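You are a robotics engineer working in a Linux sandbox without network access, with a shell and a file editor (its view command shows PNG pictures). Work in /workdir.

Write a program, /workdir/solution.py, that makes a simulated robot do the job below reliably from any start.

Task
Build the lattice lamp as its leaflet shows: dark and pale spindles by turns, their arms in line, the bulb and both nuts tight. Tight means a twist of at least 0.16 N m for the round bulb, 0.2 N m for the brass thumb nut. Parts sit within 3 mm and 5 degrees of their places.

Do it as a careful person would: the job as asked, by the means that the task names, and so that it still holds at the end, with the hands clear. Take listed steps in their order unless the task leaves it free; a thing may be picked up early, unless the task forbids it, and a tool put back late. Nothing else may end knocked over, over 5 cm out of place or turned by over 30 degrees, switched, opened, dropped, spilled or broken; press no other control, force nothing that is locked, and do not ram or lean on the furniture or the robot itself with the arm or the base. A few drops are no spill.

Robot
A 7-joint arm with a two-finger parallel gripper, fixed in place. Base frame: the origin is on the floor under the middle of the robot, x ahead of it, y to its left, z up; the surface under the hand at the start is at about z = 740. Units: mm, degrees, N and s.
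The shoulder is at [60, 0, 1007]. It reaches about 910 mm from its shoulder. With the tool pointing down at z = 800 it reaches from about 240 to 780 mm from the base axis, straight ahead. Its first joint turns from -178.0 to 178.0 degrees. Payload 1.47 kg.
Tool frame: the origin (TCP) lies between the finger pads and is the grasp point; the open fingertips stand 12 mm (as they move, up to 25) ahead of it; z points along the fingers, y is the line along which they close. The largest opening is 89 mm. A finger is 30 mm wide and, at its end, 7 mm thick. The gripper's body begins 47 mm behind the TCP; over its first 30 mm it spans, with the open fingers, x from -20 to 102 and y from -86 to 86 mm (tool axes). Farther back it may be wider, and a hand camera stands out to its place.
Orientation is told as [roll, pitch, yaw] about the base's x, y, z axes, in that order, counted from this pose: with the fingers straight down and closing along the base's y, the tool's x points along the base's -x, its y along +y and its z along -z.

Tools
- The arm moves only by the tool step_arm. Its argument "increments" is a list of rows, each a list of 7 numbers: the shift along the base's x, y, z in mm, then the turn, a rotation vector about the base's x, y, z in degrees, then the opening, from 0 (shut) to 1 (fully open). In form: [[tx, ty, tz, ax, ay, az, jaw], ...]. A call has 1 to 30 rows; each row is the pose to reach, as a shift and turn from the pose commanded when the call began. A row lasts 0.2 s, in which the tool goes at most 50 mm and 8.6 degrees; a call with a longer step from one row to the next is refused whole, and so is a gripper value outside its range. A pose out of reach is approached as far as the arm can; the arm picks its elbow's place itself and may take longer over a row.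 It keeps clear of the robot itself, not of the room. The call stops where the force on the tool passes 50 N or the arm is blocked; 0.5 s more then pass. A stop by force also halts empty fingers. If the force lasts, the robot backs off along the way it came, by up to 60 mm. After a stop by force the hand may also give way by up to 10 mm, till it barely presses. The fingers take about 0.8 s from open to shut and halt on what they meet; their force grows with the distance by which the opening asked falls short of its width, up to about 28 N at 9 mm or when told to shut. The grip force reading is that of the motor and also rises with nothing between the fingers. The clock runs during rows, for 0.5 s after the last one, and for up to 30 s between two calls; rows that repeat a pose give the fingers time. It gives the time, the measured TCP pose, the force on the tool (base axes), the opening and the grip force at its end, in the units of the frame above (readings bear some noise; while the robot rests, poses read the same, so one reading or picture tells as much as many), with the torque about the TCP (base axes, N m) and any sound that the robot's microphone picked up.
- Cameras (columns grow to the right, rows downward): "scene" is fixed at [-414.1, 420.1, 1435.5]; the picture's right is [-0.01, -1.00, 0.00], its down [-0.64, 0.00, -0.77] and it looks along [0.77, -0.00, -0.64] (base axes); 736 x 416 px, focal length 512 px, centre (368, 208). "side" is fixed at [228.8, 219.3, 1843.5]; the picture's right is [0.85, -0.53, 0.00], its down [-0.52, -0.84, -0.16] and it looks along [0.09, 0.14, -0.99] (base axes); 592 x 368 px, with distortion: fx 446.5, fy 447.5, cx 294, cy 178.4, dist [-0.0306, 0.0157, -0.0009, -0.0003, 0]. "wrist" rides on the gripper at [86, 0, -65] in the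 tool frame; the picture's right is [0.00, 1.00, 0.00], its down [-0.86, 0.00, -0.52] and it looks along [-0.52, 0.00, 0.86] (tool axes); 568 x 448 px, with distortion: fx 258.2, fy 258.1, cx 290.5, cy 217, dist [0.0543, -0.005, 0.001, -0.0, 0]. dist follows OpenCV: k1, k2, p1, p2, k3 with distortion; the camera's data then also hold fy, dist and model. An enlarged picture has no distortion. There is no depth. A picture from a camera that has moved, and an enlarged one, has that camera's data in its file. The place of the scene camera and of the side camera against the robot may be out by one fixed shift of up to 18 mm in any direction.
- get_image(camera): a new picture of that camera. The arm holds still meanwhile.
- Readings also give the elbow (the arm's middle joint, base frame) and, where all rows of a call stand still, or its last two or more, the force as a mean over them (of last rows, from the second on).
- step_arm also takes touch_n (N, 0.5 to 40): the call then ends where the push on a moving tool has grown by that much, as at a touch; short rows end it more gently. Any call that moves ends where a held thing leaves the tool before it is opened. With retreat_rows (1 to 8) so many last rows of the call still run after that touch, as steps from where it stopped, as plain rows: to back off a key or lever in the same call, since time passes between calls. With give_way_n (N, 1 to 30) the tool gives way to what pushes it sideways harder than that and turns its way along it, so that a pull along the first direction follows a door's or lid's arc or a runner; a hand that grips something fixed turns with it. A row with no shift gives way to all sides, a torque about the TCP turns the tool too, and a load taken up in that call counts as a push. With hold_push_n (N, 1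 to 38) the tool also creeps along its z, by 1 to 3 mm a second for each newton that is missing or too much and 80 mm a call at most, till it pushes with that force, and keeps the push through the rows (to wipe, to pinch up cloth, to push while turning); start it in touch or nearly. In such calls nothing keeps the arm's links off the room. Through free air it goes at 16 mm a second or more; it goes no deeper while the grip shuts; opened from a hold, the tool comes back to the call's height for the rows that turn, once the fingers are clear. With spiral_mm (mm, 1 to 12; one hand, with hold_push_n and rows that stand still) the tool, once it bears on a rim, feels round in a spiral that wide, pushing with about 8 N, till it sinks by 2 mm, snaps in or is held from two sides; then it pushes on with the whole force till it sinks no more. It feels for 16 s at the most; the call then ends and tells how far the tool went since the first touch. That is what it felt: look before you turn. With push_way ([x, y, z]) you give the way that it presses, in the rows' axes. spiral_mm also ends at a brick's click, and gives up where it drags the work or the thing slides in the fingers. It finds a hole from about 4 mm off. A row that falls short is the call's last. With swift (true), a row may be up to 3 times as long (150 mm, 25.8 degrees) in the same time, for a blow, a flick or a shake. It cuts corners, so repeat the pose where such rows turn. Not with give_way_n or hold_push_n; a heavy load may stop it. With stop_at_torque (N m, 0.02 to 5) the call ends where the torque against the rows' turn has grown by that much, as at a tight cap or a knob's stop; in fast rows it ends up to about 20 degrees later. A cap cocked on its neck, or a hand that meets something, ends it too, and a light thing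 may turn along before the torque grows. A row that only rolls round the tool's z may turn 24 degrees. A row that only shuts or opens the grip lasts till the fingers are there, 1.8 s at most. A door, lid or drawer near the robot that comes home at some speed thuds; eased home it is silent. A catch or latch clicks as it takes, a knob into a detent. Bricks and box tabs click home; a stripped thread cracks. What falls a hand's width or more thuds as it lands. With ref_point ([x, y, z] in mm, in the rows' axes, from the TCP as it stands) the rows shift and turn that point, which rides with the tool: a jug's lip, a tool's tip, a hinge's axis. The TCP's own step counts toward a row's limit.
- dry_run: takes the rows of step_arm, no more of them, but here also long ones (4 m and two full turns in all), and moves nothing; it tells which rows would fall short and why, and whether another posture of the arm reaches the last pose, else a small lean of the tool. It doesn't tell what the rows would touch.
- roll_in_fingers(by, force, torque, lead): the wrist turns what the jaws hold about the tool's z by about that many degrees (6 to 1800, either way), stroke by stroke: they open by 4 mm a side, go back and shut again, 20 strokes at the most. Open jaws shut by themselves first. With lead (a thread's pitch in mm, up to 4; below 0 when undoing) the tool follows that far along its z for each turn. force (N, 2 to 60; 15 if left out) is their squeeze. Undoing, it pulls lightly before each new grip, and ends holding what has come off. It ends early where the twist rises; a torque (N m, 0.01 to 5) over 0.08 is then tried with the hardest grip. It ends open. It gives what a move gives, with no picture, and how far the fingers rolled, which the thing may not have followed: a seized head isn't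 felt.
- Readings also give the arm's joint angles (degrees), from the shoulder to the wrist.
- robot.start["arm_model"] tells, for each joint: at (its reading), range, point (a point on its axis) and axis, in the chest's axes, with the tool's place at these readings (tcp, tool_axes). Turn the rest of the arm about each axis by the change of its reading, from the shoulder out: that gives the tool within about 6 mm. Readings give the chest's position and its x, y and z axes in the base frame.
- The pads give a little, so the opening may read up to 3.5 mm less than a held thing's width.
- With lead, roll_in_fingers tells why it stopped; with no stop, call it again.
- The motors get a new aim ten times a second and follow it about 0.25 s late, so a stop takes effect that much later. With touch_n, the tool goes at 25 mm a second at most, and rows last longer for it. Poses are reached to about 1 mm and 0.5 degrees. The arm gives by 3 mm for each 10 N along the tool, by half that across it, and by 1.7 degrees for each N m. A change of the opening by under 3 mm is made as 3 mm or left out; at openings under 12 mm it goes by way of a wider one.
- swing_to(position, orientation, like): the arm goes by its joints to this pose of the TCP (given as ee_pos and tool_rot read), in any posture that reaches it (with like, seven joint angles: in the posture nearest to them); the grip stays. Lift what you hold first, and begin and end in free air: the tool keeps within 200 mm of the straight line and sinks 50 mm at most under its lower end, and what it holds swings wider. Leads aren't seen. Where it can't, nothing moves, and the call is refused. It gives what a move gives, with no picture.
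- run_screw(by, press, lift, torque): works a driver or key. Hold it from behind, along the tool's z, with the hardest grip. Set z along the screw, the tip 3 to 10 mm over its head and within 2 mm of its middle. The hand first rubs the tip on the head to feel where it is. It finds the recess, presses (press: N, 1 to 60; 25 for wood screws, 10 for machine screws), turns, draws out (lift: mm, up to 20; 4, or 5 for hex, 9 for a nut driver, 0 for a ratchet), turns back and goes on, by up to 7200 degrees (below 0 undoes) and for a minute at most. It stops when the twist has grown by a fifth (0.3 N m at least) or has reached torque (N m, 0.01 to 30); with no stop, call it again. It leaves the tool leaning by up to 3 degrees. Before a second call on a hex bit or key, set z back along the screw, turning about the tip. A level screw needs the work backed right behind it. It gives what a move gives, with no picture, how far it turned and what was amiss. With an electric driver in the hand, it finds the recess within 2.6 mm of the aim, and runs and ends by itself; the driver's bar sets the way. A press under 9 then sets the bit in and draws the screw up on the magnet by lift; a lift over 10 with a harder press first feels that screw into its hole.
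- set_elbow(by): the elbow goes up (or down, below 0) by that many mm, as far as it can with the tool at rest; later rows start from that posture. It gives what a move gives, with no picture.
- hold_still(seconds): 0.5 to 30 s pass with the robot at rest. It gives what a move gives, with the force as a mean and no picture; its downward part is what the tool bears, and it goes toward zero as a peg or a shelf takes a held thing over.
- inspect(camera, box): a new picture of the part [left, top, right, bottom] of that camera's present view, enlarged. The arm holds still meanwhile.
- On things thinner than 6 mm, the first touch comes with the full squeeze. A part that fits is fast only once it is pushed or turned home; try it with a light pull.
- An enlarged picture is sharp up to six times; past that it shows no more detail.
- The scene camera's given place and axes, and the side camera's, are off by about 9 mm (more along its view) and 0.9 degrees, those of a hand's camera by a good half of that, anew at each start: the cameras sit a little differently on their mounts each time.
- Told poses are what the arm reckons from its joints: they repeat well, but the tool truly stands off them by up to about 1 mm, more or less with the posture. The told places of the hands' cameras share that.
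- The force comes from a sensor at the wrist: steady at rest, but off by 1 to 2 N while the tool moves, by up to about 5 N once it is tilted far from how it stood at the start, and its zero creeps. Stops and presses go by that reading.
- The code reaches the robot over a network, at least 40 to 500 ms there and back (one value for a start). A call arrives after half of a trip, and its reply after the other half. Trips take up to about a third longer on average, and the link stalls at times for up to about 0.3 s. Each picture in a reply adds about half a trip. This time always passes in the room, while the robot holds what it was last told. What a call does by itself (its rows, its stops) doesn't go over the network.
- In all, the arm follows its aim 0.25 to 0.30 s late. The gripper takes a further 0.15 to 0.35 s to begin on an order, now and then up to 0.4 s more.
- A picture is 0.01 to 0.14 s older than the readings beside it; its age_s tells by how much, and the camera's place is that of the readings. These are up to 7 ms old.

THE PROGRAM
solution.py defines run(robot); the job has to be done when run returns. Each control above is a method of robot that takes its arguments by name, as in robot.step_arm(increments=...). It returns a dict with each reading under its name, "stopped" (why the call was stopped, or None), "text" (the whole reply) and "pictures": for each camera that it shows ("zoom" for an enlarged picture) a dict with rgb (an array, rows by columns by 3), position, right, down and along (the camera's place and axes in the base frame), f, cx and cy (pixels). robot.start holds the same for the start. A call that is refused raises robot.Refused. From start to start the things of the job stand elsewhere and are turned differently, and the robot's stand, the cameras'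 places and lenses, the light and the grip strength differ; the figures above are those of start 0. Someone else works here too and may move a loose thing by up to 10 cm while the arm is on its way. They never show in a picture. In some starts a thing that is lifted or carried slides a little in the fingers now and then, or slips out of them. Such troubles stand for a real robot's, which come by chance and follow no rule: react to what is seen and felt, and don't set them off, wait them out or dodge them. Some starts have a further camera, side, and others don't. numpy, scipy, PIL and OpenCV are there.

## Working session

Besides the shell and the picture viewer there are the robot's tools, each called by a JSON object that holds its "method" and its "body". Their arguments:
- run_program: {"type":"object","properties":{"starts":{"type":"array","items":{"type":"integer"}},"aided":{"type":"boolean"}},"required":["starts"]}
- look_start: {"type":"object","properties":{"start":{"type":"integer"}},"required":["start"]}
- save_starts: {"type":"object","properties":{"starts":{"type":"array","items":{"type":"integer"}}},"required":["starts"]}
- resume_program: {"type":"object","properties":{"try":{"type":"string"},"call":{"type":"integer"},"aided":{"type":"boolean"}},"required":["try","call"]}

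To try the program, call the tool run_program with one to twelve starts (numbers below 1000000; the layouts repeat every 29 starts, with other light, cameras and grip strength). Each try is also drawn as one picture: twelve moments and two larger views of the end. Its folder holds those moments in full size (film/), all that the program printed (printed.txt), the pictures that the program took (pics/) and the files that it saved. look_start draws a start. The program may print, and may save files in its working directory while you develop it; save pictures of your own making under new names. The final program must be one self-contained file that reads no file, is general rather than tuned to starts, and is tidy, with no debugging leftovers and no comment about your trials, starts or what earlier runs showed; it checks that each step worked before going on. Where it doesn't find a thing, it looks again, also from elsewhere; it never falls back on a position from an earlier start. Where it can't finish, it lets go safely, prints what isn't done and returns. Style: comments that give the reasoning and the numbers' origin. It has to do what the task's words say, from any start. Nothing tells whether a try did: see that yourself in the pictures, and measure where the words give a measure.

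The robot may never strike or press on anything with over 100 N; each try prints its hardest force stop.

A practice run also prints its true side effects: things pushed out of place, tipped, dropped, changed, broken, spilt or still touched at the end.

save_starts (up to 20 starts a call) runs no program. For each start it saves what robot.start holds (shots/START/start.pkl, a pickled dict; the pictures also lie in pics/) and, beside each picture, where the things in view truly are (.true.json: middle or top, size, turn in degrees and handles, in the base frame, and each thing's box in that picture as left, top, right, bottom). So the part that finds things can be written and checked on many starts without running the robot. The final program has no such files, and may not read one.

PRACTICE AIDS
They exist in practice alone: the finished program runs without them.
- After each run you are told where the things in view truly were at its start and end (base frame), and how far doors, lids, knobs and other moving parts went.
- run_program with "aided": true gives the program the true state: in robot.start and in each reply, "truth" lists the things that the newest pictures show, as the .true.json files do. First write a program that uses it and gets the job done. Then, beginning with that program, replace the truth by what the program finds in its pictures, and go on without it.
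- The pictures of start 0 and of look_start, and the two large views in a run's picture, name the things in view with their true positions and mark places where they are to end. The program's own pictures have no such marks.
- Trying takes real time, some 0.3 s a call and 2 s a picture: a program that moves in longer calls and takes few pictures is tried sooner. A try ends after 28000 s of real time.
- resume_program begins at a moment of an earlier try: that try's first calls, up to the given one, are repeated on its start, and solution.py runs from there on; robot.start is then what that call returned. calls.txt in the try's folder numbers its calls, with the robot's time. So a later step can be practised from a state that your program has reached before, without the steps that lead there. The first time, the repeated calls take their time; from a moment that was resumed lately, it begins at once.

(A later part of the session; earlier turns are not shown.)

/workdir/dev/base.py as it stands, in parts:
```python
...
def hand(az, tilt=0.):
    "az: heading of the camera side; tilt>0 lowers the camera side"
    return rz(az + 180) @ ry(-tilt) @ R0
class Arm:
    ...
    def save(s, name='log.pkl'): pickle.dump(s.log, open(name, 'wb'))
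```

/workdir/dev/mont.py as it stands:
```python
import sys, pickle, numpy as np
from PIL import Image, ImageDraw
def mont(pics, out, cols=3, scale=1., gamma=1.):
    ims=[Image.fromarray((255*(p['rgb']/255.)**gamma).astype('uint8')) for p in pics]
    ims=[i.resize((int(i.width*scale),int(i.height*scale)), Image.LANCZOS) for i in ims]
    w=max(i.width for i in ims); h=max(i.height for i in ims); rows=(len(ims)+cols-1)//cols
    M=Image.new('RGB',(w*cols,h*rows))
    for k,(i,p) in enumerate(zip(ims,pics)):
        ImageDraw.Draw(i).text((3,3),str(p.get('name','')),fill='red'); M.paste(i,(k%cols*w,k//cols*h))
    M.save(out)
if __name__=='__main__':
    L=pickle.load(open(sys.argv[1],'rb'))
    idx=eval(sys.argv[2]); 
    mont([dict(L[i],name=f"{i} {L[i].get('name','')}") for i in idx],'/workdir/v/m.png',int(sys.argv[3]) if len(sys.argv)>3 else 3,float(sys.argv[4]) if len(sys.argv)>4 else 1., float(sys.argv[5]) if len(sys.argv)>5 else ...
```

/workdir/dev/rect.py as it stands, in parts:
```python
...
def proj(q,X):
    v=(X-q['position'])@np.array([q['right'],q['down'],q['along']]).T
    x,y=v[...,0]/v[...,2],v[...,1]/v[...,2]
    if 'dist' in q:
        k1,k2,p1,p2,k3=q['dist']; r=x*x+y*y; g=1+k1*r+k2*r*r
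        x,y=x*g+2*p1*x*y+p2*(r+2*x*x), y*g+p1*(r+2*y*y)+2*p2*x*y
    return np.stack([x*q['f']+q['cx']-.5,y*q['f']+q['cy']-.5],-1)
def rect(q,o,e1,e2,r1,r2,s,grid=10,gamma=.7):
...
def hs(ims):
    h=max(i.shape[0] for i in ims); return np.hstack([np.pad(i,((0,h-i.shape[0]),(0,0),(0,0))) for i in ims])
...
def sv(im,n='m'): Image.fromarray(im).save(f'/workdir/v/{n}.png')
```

```bash
cd /workdir; mkdir -p src
cat > src/10_shapes.py <<'EOF'
import numpy as np
import cv2
from scipy import ndimage
from scipy.spatial.transform import Rotation

# ---------------------------------------------------------------------------
# Geometry.  Lengths are mm, angles degrees, forces N.  A pose is a 4x4 matrix.
# ---------------------------------------------------------------------------
UP = np.array([0., 0., 1.])


def unit(v):
    v = np.asarray(v, float)
    return v / np.maximum(np.linalg.norm(v, axis=-1, keepdims=True), 1e-9)


def wrap(angle):
    return (angle + 180.) % 360. - 180.


def bearing(v):
    return np.degrees(np.arctan2(v[1], v[0]))


def angle_between(a, b):
    return np.degrees(np.arccos(np.clip(np.dot(unit(a), unit(b)), -1., 1.)))


def shift(x=0., y=0., z=0.):
    T = np.eye(4)
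    T[:3, 3] = x, y, z
    return T


def turn(axis, angle):
    """Pose turned about the 'x', 'y' or 'z' axis."""
    i, j = {'x': (1, 2), 'y': (2, 0), 'z': (0, 1)}[axis]
    T = np.eye(4)
    T[i, i] = T[j, j] = np.cos(np.radians(angle))
    T[j, i] = np.sin(np.radians(angle))
    T[i, j] = -T[j, i]
    return T


def twist(v):
    """Pose from a shift and a rotation vector in radians."""
    T = shift(*v[:3])
    T[:3, :3] = cv2.Rodrigues(np.array(v[3:], float))[0]
    return T


def untwist(T):
    return np.r_[T[:3, 3], Rotation.from_matrix(T[:3, :3]).as_rotvec()]


def inverse(T):
    out = np.eye(4)
    out[:3, :3] = T[:3, :3].T
    out[:3, 3] = -T[:3, :3].T @ T[:3, 3]
    return out


def apply(T, points):
    return np.asarray(points, float) @ T[:3, :3].T + T[:3, 3]


def spaced(lo, hi, step):
    """Middles of equal pieces of lo..hi, none longer than step."""
    n = max(1, int(np.ceil((hi - lo) / step)))
    return lo + (np.arange(n) + .5) * (hi - lo) / n


def circle(radius, z, step):
    a = spaced(0., 2 * np.pi, min(step / radius, .6))
    c, s = np.cos(a), np.sin(a)
    return np.c_[radius * c, radius * s, np.full_like(a, z)], np.c_[-s, c, 0 * a]


class Box:
    """A block; the spans are given in the frame 'at'."""

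    def __init__(self, x, y, z, at=np.eye(4), colour=None):
        spans = np.array([x, y, z], float)
        self.half = (spans[:, 1] - spans[:, 0]) / 2
        self.at = at @ shift(*spans.mean(axis=1))
        self.colour = colour

    def distance(self, P):
        q = np.abs(P) - self.half
        return np.linalg.norm(np.maximum(q, 0.), axis=-1) + np.minimum(q.max(axis=-1), 0.)

    def edges(self, eye, step):
        """Points and directions of the edges that border a face turned to the eye."""
        points, ways = [np.zeros((0, 3))], [np.zeros((0, 3))]
        for k in range(3):
            i, j = (k + 1) % 3, (k + 2) % 3
            along = spaced(-self.half[k], self.half[k], step)
            for si, sj in ((1, 1), (1, -1), (-1, 1), (-1, -1)):
                if si * eye[i] > self.half[i] or sj * eye[j] > self.half[j]:
                    P = np.zeros((len(along), 3))
                    P[:, k], P[:, i], P[:, j] = along, si * self.half[i], sj * self.half[j]
                    points.append(P)
                    ways.append(np.tile(np.eye(3)[k], (len(P), 1)))
        return np.vstack(points), np.vstack(ways)

    def skin(self, step):
        ticks = [np.linspace(-h, h, int(np.ceil(2 * h / step)) + 1) for h in self.half]
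        P = np.stack(np.meshgrid(*ticks), -1).reshape(-1, 3)
        return P[self.distance(P) > -1e-6]


class Lathe:
    """A turned shape about z; the profile lists (radius, z) with z rising."""

    def __init__(self, profile, at=np.eye(4), colour=None):
        r, z = np.array(profile, float).T
        middle = (z[0] + z[-1]) / 2
        self.r, self.z = np.r_[0., r, 0.], np.r_[z[0], z, z[-1]] - middle
        self.half = np.array([r.max(), r.max(), self.z[-1]])
        self.at = at @ shift(z=middle)
        self.colour = colour
        self.normal = unit(np.c_[np.diff(self.z), -np.diff(self.r)])

    def distance(self, P):
        radial = np.hypot(P[..., 0], P[..., 1]) - np.interp(P[..., 2], self.z[1:-1], self.r[1:-1])
        return np.maximum(radial, np.abs(P[..., 2]) - self.half[2])

    def edges(self, eye, step):
        """Creases, and the outline where the surface turns away from the eye."""
        points, ways = [np.zeros((0, 3))], [np.zeros((0, 3))]
        for i in range(1, len(self.r) - 1):
            P, way = circle(self.r[i], self.z[i], step)
            outward = (P[:, :2] * (eye[:2] - P[:, :2])).sum(axis=1) / self.r[i]
            before, after = (n[0] * outward + n[1] * (eye[2] - self.z[i]) > 0 for n in self.normal[i - 1:i + 1])
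            crease = self.normal[i - 1] @ self.normal[i] < .75      # bends by over 41 degrees
            keep = (before | after) if crease else (before != after)
            points.append(P[keep])
            ways.append(way[keep])
            nr, nz = self.normal[i]
            cos = (self.r[i] + nz / max(nr, 1e-6) * (self.z[i] - eye[2])) / max(np.hypot(*eye[:2]), 1e-6)
            if nr > 1e-6 and abs(cos) < 1:
                for a in np.arctan2(eye[1], eye[0]) + np.arccos(cos) * np.array([1, -1]):
                    A, B = (np.array([self.r[k] * np.cos(a), self.r[k] * np.sin(a), self.z[k]]) for k in (i, i + 1))
                    part = spaced(0., 1., step / np.linalg.norm(B - A))
                    points.append(A + part[:, None] * (B - A))
                    ways.append(np.tile(unit(B - A), (len(part), 1)))
        return np.vstack(points), np.vstack(ways)

    def skin(self, step):
        rings = []
        for i in range(len(self.r) - 1):
            length = np.hypot(self.r[i + 1] - self.r[i], self.z[i + 1] - self.z[i])
            for t in np.linspace(0, 1, int(np.ceil(length / step)) + 1)[1:]:
                radius = max(.1, self.r[i] + t * (self.r[i + 1] - self.r[i]))
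                rings.append(circle(radius, self.z[i] + t * (self.z[i + 1] - self.z[i]), step)[0])
        return np.vstack(rings)


class Rim:
    """The mouth of a hole that opens toward z: an edge to see, no solid."""

    def __init__(self, radius, at):
        self.radius, self.at = radius, at

    def edges(self, eye, step):
        P, way = circle(self.radius, 0., step / 2)
        return (P, way) if eye[2] > .2 * np.linalg.norm(eye) else (P[:0], way[:0])


class Shape:
    """Solids and rims in one frame."""

    def __init__(self, *pieces):
        self.pieces = pieces
        self.solids = [p for p in pieces if not isinstance(p, Rim)]
        self.skin = np.vstack([apply(s.at, s.skin(5.)) for s in self.solids])
        self.centre = (self.skin.min(axis=0) + self.skin.max(axis=0)) / 2
        self.radius = np.linalg.norm(self.skin - self.centre, axis=1).max()

    def distance(self, P):
        return np.min([s.distance(apply(inverse(s.at), P)) for s in self.solids], axis=0)

    def hides(self, eye, P):
        """Which of the points are hidden from the eye, both given in the shape's frame."""
        hidden = np.zeros(len(P), bool)
        for solid in self.solids:
            back = inverse(solid.at)
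            start = apply(back, P)
            ray = unit(apply(back, eye) - start)
            ray[np.abs(ray) < 1e-9] = 1e-9
            ends = np.stack([(-solid.half - start) / ray, (solid.half - start) / ray])
            near = np.maximum(ends.min(axis=0).max(axis=1), 0.)
            far = ends.max(axis=0).min(axis=1)
            hit = np.flatnonzero(~hidden & (far > near + .3))
            if len(hit):
                t = near[hit, None] + (far - near)[hit, None] * spaced(0., 1., 1 / 3 if isinstance(solid, Box) else 1 / 24)
                depth = solid.distance(start[hit, None] + t[..., None] * ray[hit, None])
                hidden[hit] = depth.min(axis=1) < -.25
        return hidden

    def edges(self, eye, step):
        found = [(p.at, p.edges(apply(inverse(p.at), eye), step)) for p in self.pieces]
        P = np.vstack([apply(at, e[0]) for at, e in found])
        way = np.vstack([e[1] @ at[:3, :3].T for at, e in found])
        seen = ~self.hides(eye, P)
        return P[seen], way[seen]
EOF
python3 - <<'EOF'
import sys; sys.path.insert(0,'/workdir/dev')
from rect import *
A=pickle.load(open('runs/005_start0/log.pkl','rb')); B=pickle.load(open('runs/006_start0/log.pkl','rb'))
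# pixel convention: compare wide and zoom
for i in (0,2,4,10):
    w,z=A[i],A[i+1]
    H,W=z['rgb'].shape[:2]; u,v=np.meshgrid(np.arange(W)+.5,np.arange(H)+.5)
    X=z['position']+300*(z['along']+((u-z['cx'])/z['f'])[...,None]*z['right']+((v-z['cy'])/z['f'])[...,None]*z['down'])
    m=proj(w,X).astype('f4'); a=cv2.remap(w['rgb'],m[...,0],m[...,1],cv2.INTER_CUBIC).astype('f4').mean(2)
    b=cv2.GaussianBlur(z['rgb'].astype('f4').mean(2),(0,0),1.2)
    M=np.eye(2,3,dtype='f4'); _,M=cv2.findTransformECC(b,a,M,cv2.MOTION_AFFINE)
    print((M@[W/2,H/2,1]-[W/2,H/2])/(z['f']/w['f']), M[:,:2].ravel().round(4), z['f'],z['cx'],z['cy'])
# side profiles: plane through the axis facing the camera, foreshortened only along the ray
def side(q,c,r1,r2,s,grid=5):
    d=q['position']-np.array([c[0],c[1],780]); d[2]=0; d/=np.linalg.norm(d); e=np.array([-d[1],d[0],0])
    return rect(q,[c[0],c[1],740],e,[0,0,1.],r1,r2,s,grid)
sv(hs([side(B[18],(260,681),(-25,25),(0,100),8),side(B[28],(592,100),(-25,25),(-10,90),8),side(B[12],(144,359),(-20,20),(-15,85),8),side(B[31],(641,24),(-30,30),(0,100),8)]))
EOF
```

```text
[ 0.03315594 -0.01929674] [0.9987 0.0027 0.     1.0008] 600.9 281.7 326.0
[0.12712009 0.08910424] [ 9.9850e-01 -2.0000e-04 -1.5000e-03  1.0007e+00] 603.4 286.1 313.9
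[0.2592036  0.00209928] [ 9.992e-01 -2.000e-04  5.000e-04  9.993e-01] 600.5 285.0 316.8
[0.02692276 0.01721442] [ 9.993e-01 -8.000e-04 -1.100e-03  9.995e-01] 608.5 282.7 307.7
```

View /workdir/v/m.png

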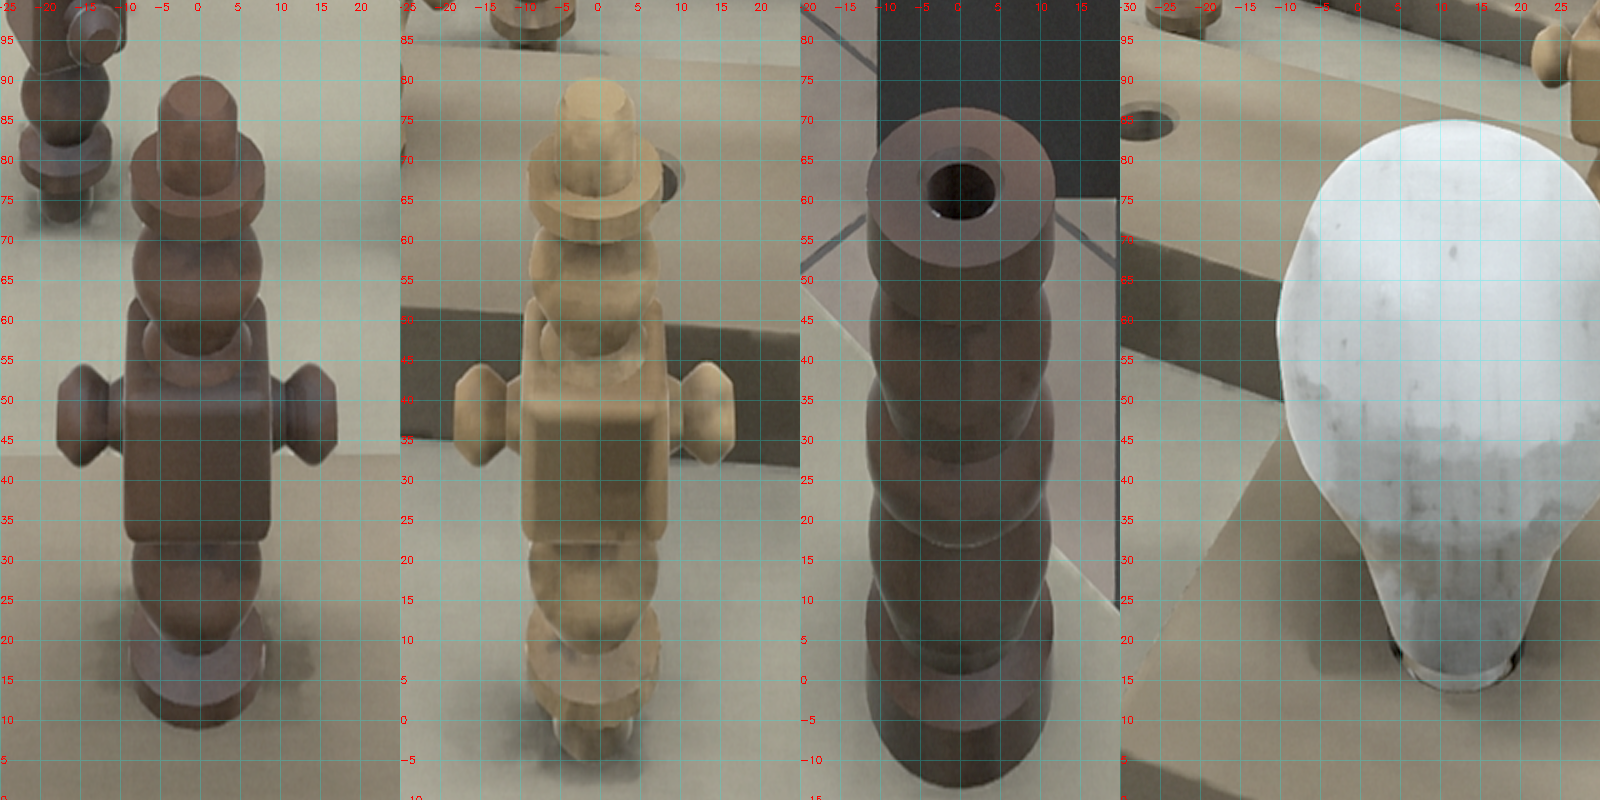

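```bash
cd /workdir; cat > src/30_vision.py <<'EOF'


# ---------------------------------------------------------------------------
# Seeing: shapes are fitted to the edges in the hand camera's pictures.
# ---------------------------------------------------------------------------
class Thing:
    """A thing on the table or in the hand."""

    def __init__(self, kind, pose):
        self.kind, self.pose = kind, pose
        self.built = False      # it sits in its place on the lamp

    @property
    def shape(self):
        return SHAPES[self.kind]

    @property
    def centre(self):
        return apply(self.pose, self.shape.centre)

    @property
    def lean(self):
        return angle_between(self.pose[:3, 2], UP)


def sample(image, uv):
    """The image's values at pixel places of any array shape."""
    flat = np.clip(uv.reshape(-1, 2), -9, 9999).astype(np.float32)
    count = len(flat)
    flat = np.pad(flat, ((0, 1024 - count % 1024), (0, 0))).reshape(-1, 1024, 2)
    values = cv2.remap(image, flat, None, cv2.INTER_LINEAR)
    return values.reshape(-1, image.shape[2])[:count].reshape(uv.shape[:-1] + image.shape[2:])


class View:
    """A picture without distortion, its edges, and where the camera and the tool were."""

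    def __init__(self, picture, tool, opening, camera):
        self.tool, self.opening, self.camera = tool, opening, camera
        self.told = shift(*picture['position'])
        axes = np.array([picture['right'], picture['down'], picture['along']]).T
        self.told[:3, :3] = Rotation.from_matrix(axes).as_matrix()
        self.f = picture['f']
        self.middle = np.array([picture['cx'], picture['cy']]) - .5     # told from the pixel's corner
        rgb = np.ascontiguousarray(picture['rgb'][..., :3])
        if picture.get('dist') is not None:
            lens, ideal = (np.array([[self.f, 0, self.middle[0]], [0, fy, self.middle[1]], [0, 0, 1]])
                           for fy in (picture.get('fy', self.f), self.f))
            maps = cv2.initUndistortRectifyMap(lens, np.array(picture['dist'], float), None, ideal,
                                               rgb.shape[1::-1], cv2.CV_32FC1)
            rgb = cv2.remap(rgb, *maps, cv2.INTER_CUBIC, borderMode=cv2.BORDER_REPLICATE)
        self.rgb = rgb
        self.size = np.array(rgb.shape[1::-1])
        # Logarithms make steps in brightness and hue independent of the light.
        log = np.log(rgb.astype(np.float32) + 12.)
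        r, g, b = log.transpose(2, 0, 1)
        self.tone = cv2.GaussianBlur(np.dstack([(r + g + b) / 3, r - g, g - b]), (0, 0), .8)
        gx, gy = (cv2.Sobel(self.tone, cv2.CV_32F, *d) / 8 for d in ((1, 0), (0, 1)))
        # Squaring the gradient as a complex number keeps its line but not its sign.
        self.field = np.dstack([(gx * gx - gy * gy).sum(axis=2), (2 * gx * gy).sum(axis=2)])
        self.grain = max(.004, 2.2 * np.sqrt(np.median(np.linalg.norm(self.field, axis=2))))
        self._soft = {}

    @property
    def pose(self):
        return self.told @ self.camera.error

    def project(self, X):
        """Pixels and depths of points."""
        local = apply(inverse(self.pose), X)
        depth = np.maximum(local[..., 2], 1.)
        return self.middle + self.f * local[..., :2] / depth[..., None], depth

    def ray(self, uv):
        return np.concatenate([(uv - self.middle) / self.f, np.ones(uv.shape[:-1] + (1,))], -1) @ self.pose[:3, :3].T

    def within(self, uv, margin=2):
        return ((uv >= margin) & (uv <= self.size - 1 - margin)).all(axis=-1)

    def clear(self, X, others):
        """Which points lie in the picture with neither the hand nor another thing before them."""
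        eye = self.pose[:3, 3]
        seen = self.within(self.project(X)[0])
        if not seen.any():
            return seen
        middle = X[seen].mean(axis=0)
        spread = np.linalg.norm(X[seen] - middle, axis=1).max()
        for shape, pose in [(finger_screen(round(self.opening)), self.tool)] + [(t.shape, t.pose) for t in others]:
            offset = apply(pose, shape.centre) - eye
            nearest = np.clip(offset @ unit(middle - eye), 0., np.linalg.norm(middle - eye)) * unit(middle - eye)
            if np.linalg.norm(offset - nearest) < shape.radius + spread and seen.any():
                back = inverse(pose)
                seen[seen] = ~shape.hides(apply(back, eye), apply(back, X[seen]))
        return seen

    def outline(self, shape, pose, others=(), gap=4.):
        """The shape's visible edge points, some pixels apart, and the edges' normals in the picture."""
        uv, depth = self.project(apply(pose, shape.centre))
        if depth < 20 or not self.within(uv, -1.2 * shape.radius * self.f / depth):
            return np.zeros((0, 3)), np.zeros((0, 2))
        P, way = shape.edges(apply(inverse(pose), self.pose[:3, 3]), max(gap * depth / self.f, shape.radius / 45))
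        X, way = apply(pose, P), way @ pose[:3, :3].T
        seen = self.clear(X, others)
        along = unit(self.project(X[seen] + .2 * way[seen])[0] - self.project(X[seen])[0])
        return X[seen], np.c_[-along[:, 1], along[:, 0]]

    def nearest_edges(self, X, normal, slack):
        """For each point: how far along its normal the likeliest edge lies (px), and its strength (0..1)."""
        uv, depth = self.project(X)
        sigma = np.clip(slack * self.f / depth, 1., 14.)
        reach = int(2.5 * sigma.max()) + 1
        steps = np.arange(-reach, reach + 1.)
        field = sample(self.field, uv[:, None] + steps[:, None] * normal[:, None])
        response = np.sqrt(np.maximum((field * doubled(normal)[:, None]).sum(axis=2), 0.))
        left, mid, right = response[:, :-2], response[:, 1:-1], response[:, 2:]
        offset = steps[1:-1] + .5 * (left - right) / np.minimum(left + right - 2 * mid, -1e-9)
        strength = mid ** 2 / (mid ** 2 + self.grain ** 2) * ((mid >= left) & (mid > right))
        liking = strength * mid ** .5 * np.exp(-.5 * (steps[1:-1] / sigma[:, None]) ** 2)
        best = np.arange(len(X)), liking.argmax(axis=1)
        return np.clip(offset[best], -reach, reach), strength[best], sigma

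    def soft(self, blur):
        """The edge field, evened out in strength and spread by so many pixels."""
        blur = max(.5, round(2 * blur) / 2)
        if blur not in self._soft:
            level = np.linalg.norm(self.field, axis=2, keepdims=True) + (1.5 * self.grain) ** 2
            self._soft[blur] = cv2.GaussianBlur(self.field / level, (0, 0), blur) * np.sqrt(1 + blur * blur / 1.5)
        return self._soft[blur]


def doubled(normal):
    return np.c_[normal[:, 0] ** 2 - normal[:, 1] ** 2, 2 * normal[:, 0] * normal[:, 1]]


def equations(view, thing, others, slack):
    """Linear equations that tie the thing's and the camera's small motions to the edges seen."""
    X, normal = view.outline(thing.shape, thing.pose, others)
    if len(X) < 6:
        return None
    offset, strength, sigma = view.nearest_edges(X, normal, slack)
    local = apply(inverse(view.pose), X)
    gain = view.f / local[:, 2:] * np.c_[normal, -(normal * local[:, :2]).sum(axis=1) / local[:, 2]]
    world = gain @ view.pose[:3, :3].T
    of_thing = np.c_[world, np.cross(X - thing.centre, world)]
    of_camera = -np.c_[gain, np.cross(local, gain)]
    # Neighbouring points share their errors, so a point counts as 2 px of noise.
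    weight = strength / (1 + (offset / sigma) ** 2) ** 2 / np.maximum(sigma, 2.) ** 2
    return of_thing, of_camera, offset, weight


def moved(thing, step):
    """The thing's pose after a shift and a turn about its centre, in base axes."""
    return shift(*thing.centre) @ twist(step) @ shift(*-thing.centre) @ thing.pose


def doubt(spreads, frame=np.eye(4)):
    """Inverse covariance from three spreads in mm and three in degrees along a frame's axes."""
    axes = np.kron(np.eye(2), frame[:3, :3])
    return axes @ np.diag(1 / np.r_[spreads[:3], np.radians(spreads[3:])] ** 2) @ axes.T


def fit(thing, views, others, stiffness, slacks=(3., 2., 1.2, .7, .4, .3)):
    """Move the thing onto its edges; stiffness tells how firmly it is held to where it was."""
    total = np.zeros(6)
    for slack in slacks:
        H, g = stiffness.copy(), -stiffness @ total
        for view in views:
            rows = equations(view, thing, others, slack)
            if rows:
                J, _, offset, weight = rows
                H += (J.T * weight) @ J
                g += (J.T * weight) @ offset
        step = np.linalg.solve(H, g)
        thing.pose = moved(thing, step)
        total += step


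def match(thing, views, others):
    """The share of the thing's visible edges that the pictures bear out, and their number."""
    hits = count = 0
    for view in views:
        X, normal = view.outline(thing.shape, thing.pose, others)
        if len(X) >= 6:
            offset, strength, sigma = view.nearest_edges(X, normal, .5)
            hits += (strength * np.exp(-.5 * (offset / sigma) ** 2)).sum()
            count += len(X)
    return hits / max(count, 1), count


class Camera:
    """How the hand camera truly sits against its told place."""

    def __init__(self):
        self.error = np.eye(4)

    def calibrate(self, sightings, slacks):
        """Fit the error together with things' poses; a sighting is (thing, views, others, stiffness)."""
        size = 6 + 6 * len(sightings)
        prior = np.zeros((size, size))
        prior[:6, :6] = doubt([5, 5, 5, .6, .6, .6])      # the mount's stated scatter
        for k, sighting in enumerate(sightings, 1):
            prior[6 * k:6 * k + 6, 6 * k:6 * k + 6] = sighting[3]
        total = np.r_[untwist(self.error), np.zeros(size - 6)]
        for slack in slacks:
            H, g = prior.copy(), -prior @ total
            for k, (thing, views, others, _) in enumerate(sightings, 1):
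                index = np.r_[0:6, 6 * k:6 * k + 6]
                for view in views:
                    rows = equations(view, thing, others, slack)
                    if rows:
                        J, weight = np.c_[rows[1], rows[0]], rows[3]
                        H[np.ix_(index, index)] += (J.T * weight) @ J
                        g[index] += (J.T * weight) @ rows[2]
            step = np.linalg.solve(H, g)
            total += step
            self.error = self.error @ twist(step[:6])
            for k, sighting in enumerate(sightings, 1):
                sighting[0].pose = moved(sighting[0], step[6 * k:6 * k + 6])
EOF
cat > dev/dv.py <<'EOF'
import sys, glob, pickle, time, json
sys.path.insert(0,'/workdir/dev')
from PIL import Image
import functools
for _f in sorted(glob.glob('/workdir/src/*.py')): exec(compile(open(_f).read(),_f,'exec'))
if 'finger_screen' not in globals():
    @functools.lru_cache(None)
    def finger_screen(w): return Shape(*[Box((-17,17),sorted((s*(w/2-1),s*(w/2+14))),(-45,27)) for s in (1,-1)])
    SHAPES={}
def oldview(p,cam):
    T=np.eye(4); T[:3,:3]=p['R']; T[:3,3]=p['p']; return View(p,T,p['width'],cam)
def overlay(view,things,others=(),s=2,crop=True,gamma=.7,pad=12):
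    im=cv2.resize((255*(view.rgb/255.)**gamma).astype('uint8'),None,fx=s,fy=s,interpolation=cv2.INTER_CUBIC); al=[]
    for t in things:
        X,n=view.outline(t.shape,t.pose,[o for o in others if o is not t]); uv=(view.project(X)[0]+.5)*s-.5; al.append(uv)
        for u in uv: cv2.circle(im,(int(round(u[0])),int(round(u[1]))),1 if s>1.5 else 0,(0,255,255),-1)
    if crop and sum(map(len,al)):
        al=np.vstack(al); lo=np.maximum(al.min(0)-pad*s,0).astype(int); hi=(al.max(0)+pad*s).astype(int); im=im[lo[1]:hi[1],lo[0]:hi[0]]
    return im
def hs(ims):
    h=max(i.shape[0] for i in ims); return np.hstack([np.pad(i,((0,h-i.shape[0]),(0,2),(0,0))) for i in ims])
def vs(ims):
    w=max(i.shape[1] for i in ims); return np.vstack([np.pad(i,((0,2),(0,w-i.shape[1]),(0,0))) for i in ims])
def sv(im,n='m'): Image.fromarray(im).save(f'/workdir/v/{n}.png')
def show(T): return np.r_[T[:3,3].round(1), Rotation.from_matrix(T[:3,:3]).as_euler('xyz',degrees=True).round(2)].tolist()
def tune(build,dims,thing,views,others=(),steps=(1.,.5,.25,.1),fixed=(),refit=None):
    "coordinate search of dims on a sharp edge score"
    def score():
        SHAPES[thing.kind]=build(**dims); tot=0;n=0
        for v in views:
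            X,nn=v.outline(thing.shape,thing.pose,others,gap=3.)
            if len(X)<3: continue
            o,s,sg=v.nearest_edges(X,nn,slack); tot+=(s*(np.exp(-.5*(o/sg)**2)-.4)).sum()
        return tot
    for st in steps:
        slack=max(st*.9,.25)
        for rep in range(2):
            for k in dims:
                if k in fixed: continue
                x=dims[k]; c=[]
                for d in (-1,-.5,0,.5,1):
                    dims[k]=x+d*st; c.append((score(),-abs(d),dims[k]))
                dims[k]=round(max(c)[2],3)
            score()
            if refit: refit(slack)
    return dims
np.set_printoptions(suppress=True,precision=2,linewidth=170)
EOF
cat > dev/m1.py <<'EOF'
exec(open('/workdir/dev/dv.py').read())
A=pickle.load(open('runs/005_start0/log.pkl','rb')); B=pickle.load(open('runs/006_start0/log.pkl','rb'))
cam=Camera()
def plinth(bx,by,bz,row,hx,hy,hz,pitch,rim,bore,rodx,rodr,rodz,sy,sx,sz,si,so,ky,kr,kz,fr,fz,kb):
    P=[Box((-bx,bx),(-by,by),(0,bz)),Box((-hx,hx),(row-hy,row+hy),(bz,hz))]
    P+=[Rim(rim,shift(k*pitch,row,hz)) for k in range(-2,3)]
    P+=[Lathe([(rodr,hz),(rodr,rodz)],shift(s*rodx,row,0)) for s in (1,-1)]
    P+=[Box((-sx,sx),(sy+si,sy+so),(bz,sz)),Box((-sx,sx),(sy-so,sy-si),(bz,sz))]
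    P+=[Lathe([(fr,bz),(fr,bz+1),(kr,bz+fz),(kr,kz)],shift(0,ky,0)),Rim(kb,shift(0,ky,kz))]
    return Shape(*P)
d=dict(bx=135,by=72.5,bz=18,row=-42.5,hx=120,hy=14,hz=38,pitch=36,rim=6,bore=5,rodx=103,rodr=4,rodz=210,sy=-14.5,sx=98,sz=36,si=3,so=7,ky=37.5,kr=13,kz=62,fr=20,fz=4,kb=8.5)
SHAPES['plinth']=plinth(**d)
t=Thing('plinth',shift(444,391,740)@turn('z',-49))
V=[oldview(A[i],cam) for i in (0,1,3,5,7,9,11,13,14)]+[oldview(B[22],cam)]
st=doubt([20,20,5,.05,.05,5])
t0=time.time(); cam.calibrate([(t,V,[],st)],(5,4,3,2,1.5,1,.7,.5)); print(time.time()-t0,show(t.pose),show(cam.error),match(t,V,[]))
def refit(s): cam.calibrate([(t,V,[],st)],(s,s))
print(tune(plinth,d,t,V[1:8],steps=(2,1,.5,.2),refit=refit,fixed=('bore',)))
print(show(t.pose),show(cam.error),match(t,V,[]))
pickle.dump(cam.error,open('dev/cam0.pkl','wb'))
sv(hs([overlay(V[1],[t],s=1.5),overlay(V[6],[t],s=1.5)]))
EOF
time python3 dev/m1.py
```

```text
0.5503418445587158 [443.2, 389.3, 744.1, -0.03, -0.02, -49.48] [1.1, 1.8, -4.5, -0.02, -0.35, -0.04] (np.float64(0.6598721002360028), 9544)
{'bx': 134.15, 'by': 71.9, 'bz': 18.85, 'row': -42.4, 'hx': 119.95, 'hy': 14.0, 'hz': 38.45, 'pitch': 35.9, 'rim': 5.25, 'bore': 5, 'rodx': 102.8, 'rodr': 3.6, 'rodz': 206.55, 'sy': -14.5, 'sx': 98.85, 'sz': 37.1, 'si': 3.1, 'so': 7.0, 'ky': 39.65, 'kr': 12.9, 'kz': 69.15, 'fr': 19.85, 'fz': 8.8, 'kb': 8.6}
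[443.2, 389.3, 743.4, 0.0, -0.01, -49.47] [0.6, 0.7, -3.5, -0.18, -0.27, -0.04] (np.float64(0.791811016239628), 9553)
real	0m42.679s
user	0m42.463s
sys	0m0.200s
```

View /workdir/v/m.png

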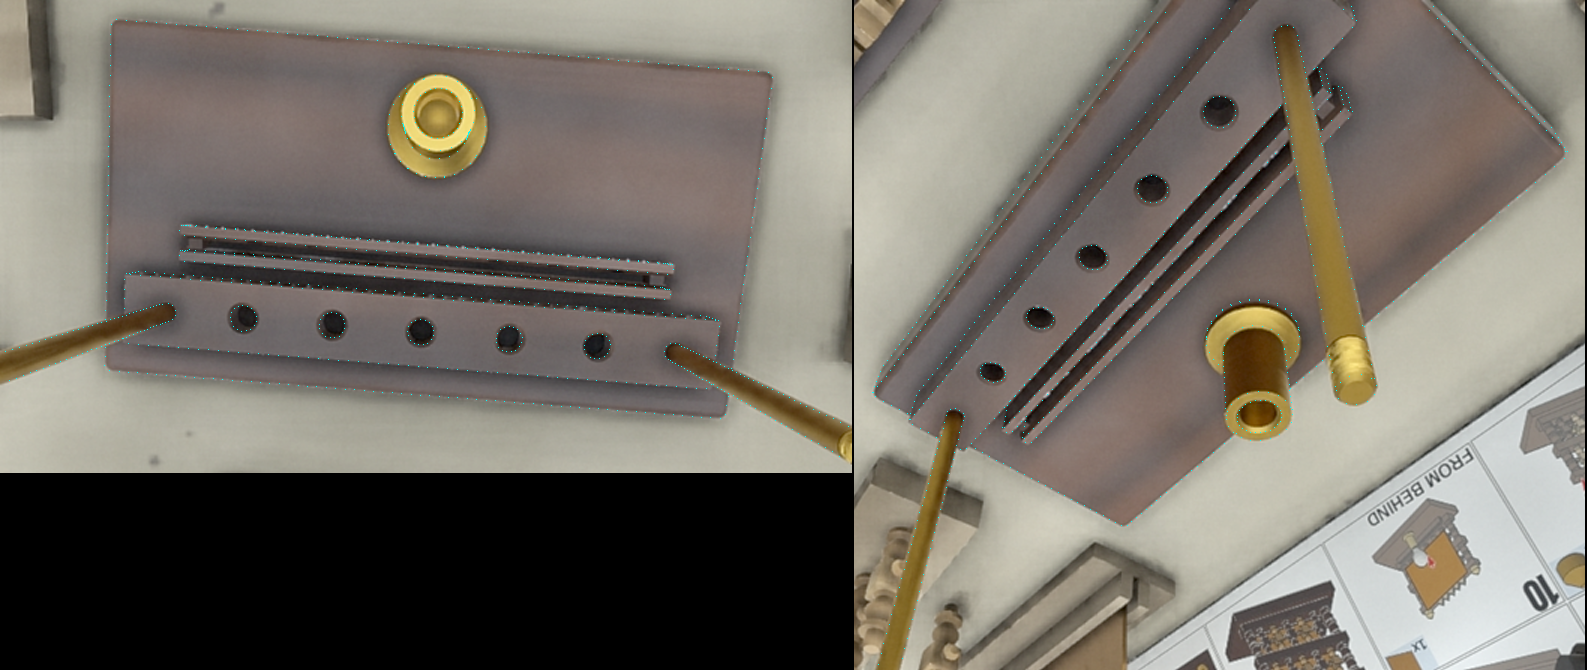

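```bash
cd /workdir; cat > src/50_arm.py <<'EOF'


# ---------------------------------------------------------------------------
# Moving the arm.
# ---------------------------------------------------------------------------
TOOL_DOWN = turn('y', 180.)     # the pose that told orientations are counted from
FULL_OPENING = 89.


def hand_pose(place, heading, tilt=0.):
    """Tool pose with the camera's side toward the heading; a positive tilt lowers that side."""
    return shift(*place) @ turn('z', heading) @ turn('y', tilt) @ turn('x', 180.)


class Arm:
    """The robot's controls in terms of tool poses."""

    def __init__(self, robot):
        self.robot = robot
        self.jaw = 1.
        self.note(robot.start)
        model = robot.start['arm_model']
        self.shoulder = np.array(robot.start['chest position']) + model['point'][0]
        self.camera = Camera()
        self.first_view = self.view(robot.start['pictures']['wrist'])
        self.mount = inverse(self.pose) @ self.first_view.told

    def note(self, reply):
        self.reply = reply
        self.pose = shift(*reply['ee_pos'])
        self.pose[:3, :3] = Rotation.from_euler('xyz', reply['tool_rot'], degrees=True).as_matrix()
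        self.pose = self.pose @ TOOL_DOWN
        self.opening = reply['gripper_width']
        self.force = np.array(reply['wrist_force'])
        self.joints = np.array(reply['joint angles'])
        return reply['stopped']

    def view(self, picture):
        return View(picture, self.pose, self.opening, self.camera)

    def wide(self):
        return self.view(self.robot.get_image(camera='wrist')['pictures']['wrist'])

    def posture(self, T):
        """Wrist point, forearm direction, distance from the shoulder, wrist bend and roll, elbow up.

        From the arm's model: upper arm 298, forearm 351 with its axis 12.7 degrees off the line
        to the elbow, and a wrist that lies 247 behind the TCP and 76 beside the tool's axis."""
        z, x = T[..., :3, 2], T[..., :3, 0]
        wrist = knuckle = T[..., :3, 3] - 247 * z
        for _ in range(5):
            line = wrist - self.shoulder
            span = np.linalg.norm(line, axis=-1)
            corner = np.arccos(np.clip((span ** 2 + 351 ** 2 - 298 ** 2) / (2 * 351 * span), -1, 1))
            pitch = (np.arcsin(line[..., 2] / span) - corner - np.radians(12.7))[..., None]
            forearm = np.cos(pitch) * unit(line * [1, 1, 0]) + np.sin(pitch) * UP
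            cos = (forearm * z).sum(axis=-1)
            beside = unit(forearm - cos[..., None] * z)
            wrist = knuckle - 76 * beside
        roll = np.arctan2((np.cross(beside, x) * z).sum(axis=-1), (beside * x).sum(axis=-1))
        return wrist, forearm, span, np.degrees(np.arccos(np.clip(cos, -1, 1))), np.degrees(roll)

    def polar(self, T):
        """A pose as bearing and distance from the first joint, height, the tool's lean (2) and its roll."""
        line = T[:3, 3] - self.shoulder
        R = turn('z', -bearing(line))[:3, :3] @ T[:3, :3]
        axis = np.cross(-UP, R[:, 2])
        lean = unit(axis) * angle_between(-UP, R[:, 2])
        upright = Rotation.from_rotvec(-lean, degrees=True).as_matrix() @ R
        return np.array([bearing(line), np.hypot(*line[:2]), T[2, 3], lean[0], lean[1], -bearing(upright[:, 0])])

    def from_polar(self, v):
        lean = twist(np.r_[0, 0, 0, np.radians(v[3:5]), 0])
        return (shift(*self.shoulder[:2], v[2]) @ turn('z', v[0]) @ shift(v[1]) @ lean
                @ turn('z', -v[5]) @ turn('x', 180.))

    def arc(self, start, end):
        """Poses round the first joint; the roll takes the way that the last joint allows."""
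        a, b = self.polar(start), self.polar(end)
        a[5] = self.joints[6] + wrap(a[5] - self.joints[6])
        roll = self.posture(end)[4]
        b[5] = roll + wrap(b[5] - roll)
        fine = [self.from_polar(a + t * (b - a)) for t in np.linspace(0, 1, 9)]
        count = 8 * max(self.steps(p, q, 42., 7.5) for p, q in zip(fine, fine[1:]))
        return [self.from_polar(a + t * (b - a)) for t in np.linspace(0, 1, int(count) + 2)[1:]]

    @staticmethod
    def steps(start, end, mm, degrees):
        change = untwist(inverse(start) @ end)
        return max(np.linalg.norm(change[:3]) / mm, np.degrees(np.linalg.norm(change[3:])) / degrees)

    def line(self, start, end, mm=35.):
        count = int(self.steps(start, end, mm, min(7.5, mm / 3))) + 1
        spin = untwist(inverse(start) @ end) * [0, 0, 0, 1, 1, 1]
        return [shift(*t * (end[:3, 3] - start[:3, 3])) @ start @ twist(t * spin)
                for t in np.linspace(0, 1, count + 1)[1:]]

    def rows(self, poses, origin):
        return [[float(v) for v in np.r_[T[:3, 3] - origin[:3, 3],
                                         np.degrees(untwist(T @ inverse(origin))[3:]), self.jaw]] for T in poses]

    def follow(self, poses, **options):
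        """Go through the poses; tells why the arm stopped, if it did."""
        while poses:
            # A call's turn is kept under half a turn, where rotation vectors flip.
            count = 1
            while count < min(len(poses), 30) and self.steps(self.pose, poses[count], 1e9, 150.) < 1:
                count += 1
            stopped = self.note(self.robot.step_arm(increments=self.rows(poses[:count], self.pose), **options))
            if stopped:
                return stopped
            poses = poses[count:]
        return None

    def glide(self, target, mm=35., **options):
        return self.follow(self.line(self.pose, target, mm), **options)

    def set_opening(self, width):
        self.jaw = float(np.clip(width / FULL_OPENING, 0., 1.))
        return self.follow([self.pose])
EOF
cat > dev/e3.py <<'EOF'
import pickle, time
SHAPES={}
def run(robot):
    a = Arm(robot); log=[]; t0=time.time()
    def shot(name, box=None, cam='wrist'):
        r = robot.get_image(camera=cam) if box is None else robot.inspect(camera=cam, box=box)
        pic = dict(list(r['pictures'].values())[0]); pic.update(name=name, p=a.pose[:3,3].copy(), R=a.pose[:3,:3].copy(), q=a.joints.copy(), width=a.opening); log.append(pic)
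    def go(T):
        s=a.follow(a.arc(a.pose,T)); print(s, np.round(T[:3,3]), np.round(a.pose[:3,3]-T[:3,3],1), np.degrees(untwist(inverse(T)@a.pose)[3:]).round(2), a.joints, np.round(a.posture(T)[2:],1), round(time.time()-t0))
    az0 = bearing(np.array(robot.start['truth'][0]['centre'])-a.shoulder)
    a.glide(shift(z=max(0,1080-a.pose[2,3]))@a.pose)
    def station(az,r,side): 
        return shift(*a.shoulder[:2])@turn('z',az)@shift(r,0,1080)@turn('z',side*90)@turn('y',-15)@shift(-86*0,0,0)@turn('x',180)
    for k in range(-4,5):
        go(station(az0+13*k-9,400,1)); shot(f'in{k}')
    for k in range(5,-6,-1):
        go(station(az0+10*k+6,590,-1)); shot(f'out{k}')
    go(station(az0+40,560,0)); shot('f_open'); shot('fz_open',[130,200,450,448])
    for w in (50,20,0):
        a.set_opening(w); print(a.opening); shot(f'fz_{w}',[170,220,410,409])
    a.set_opening(89)
    for d in [(1,0,0),(1,0,0),(1,0,0),(-.5,0,0),(-.5,0,0),(0,.3,0),(0,.3,0),(0,.3,0),(0,0,0),(0,0,0),(0,0,-5),(0,0,-5),(3,3,0),(0,0,0)]:
        p=a.pose[:3,3].copy(); a.note(robot.step_arm(increments=[list(d)+[0,0,0,1]]*2)); print(d,(a.pose[:3,3]-p).round(1),a.reply['tool_rot'])
    pickle.dump(log,open('log.pkl','wb'))
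EOF
cat src/*.py dev/e3.py > solution.py
```

```text
(no output)
```

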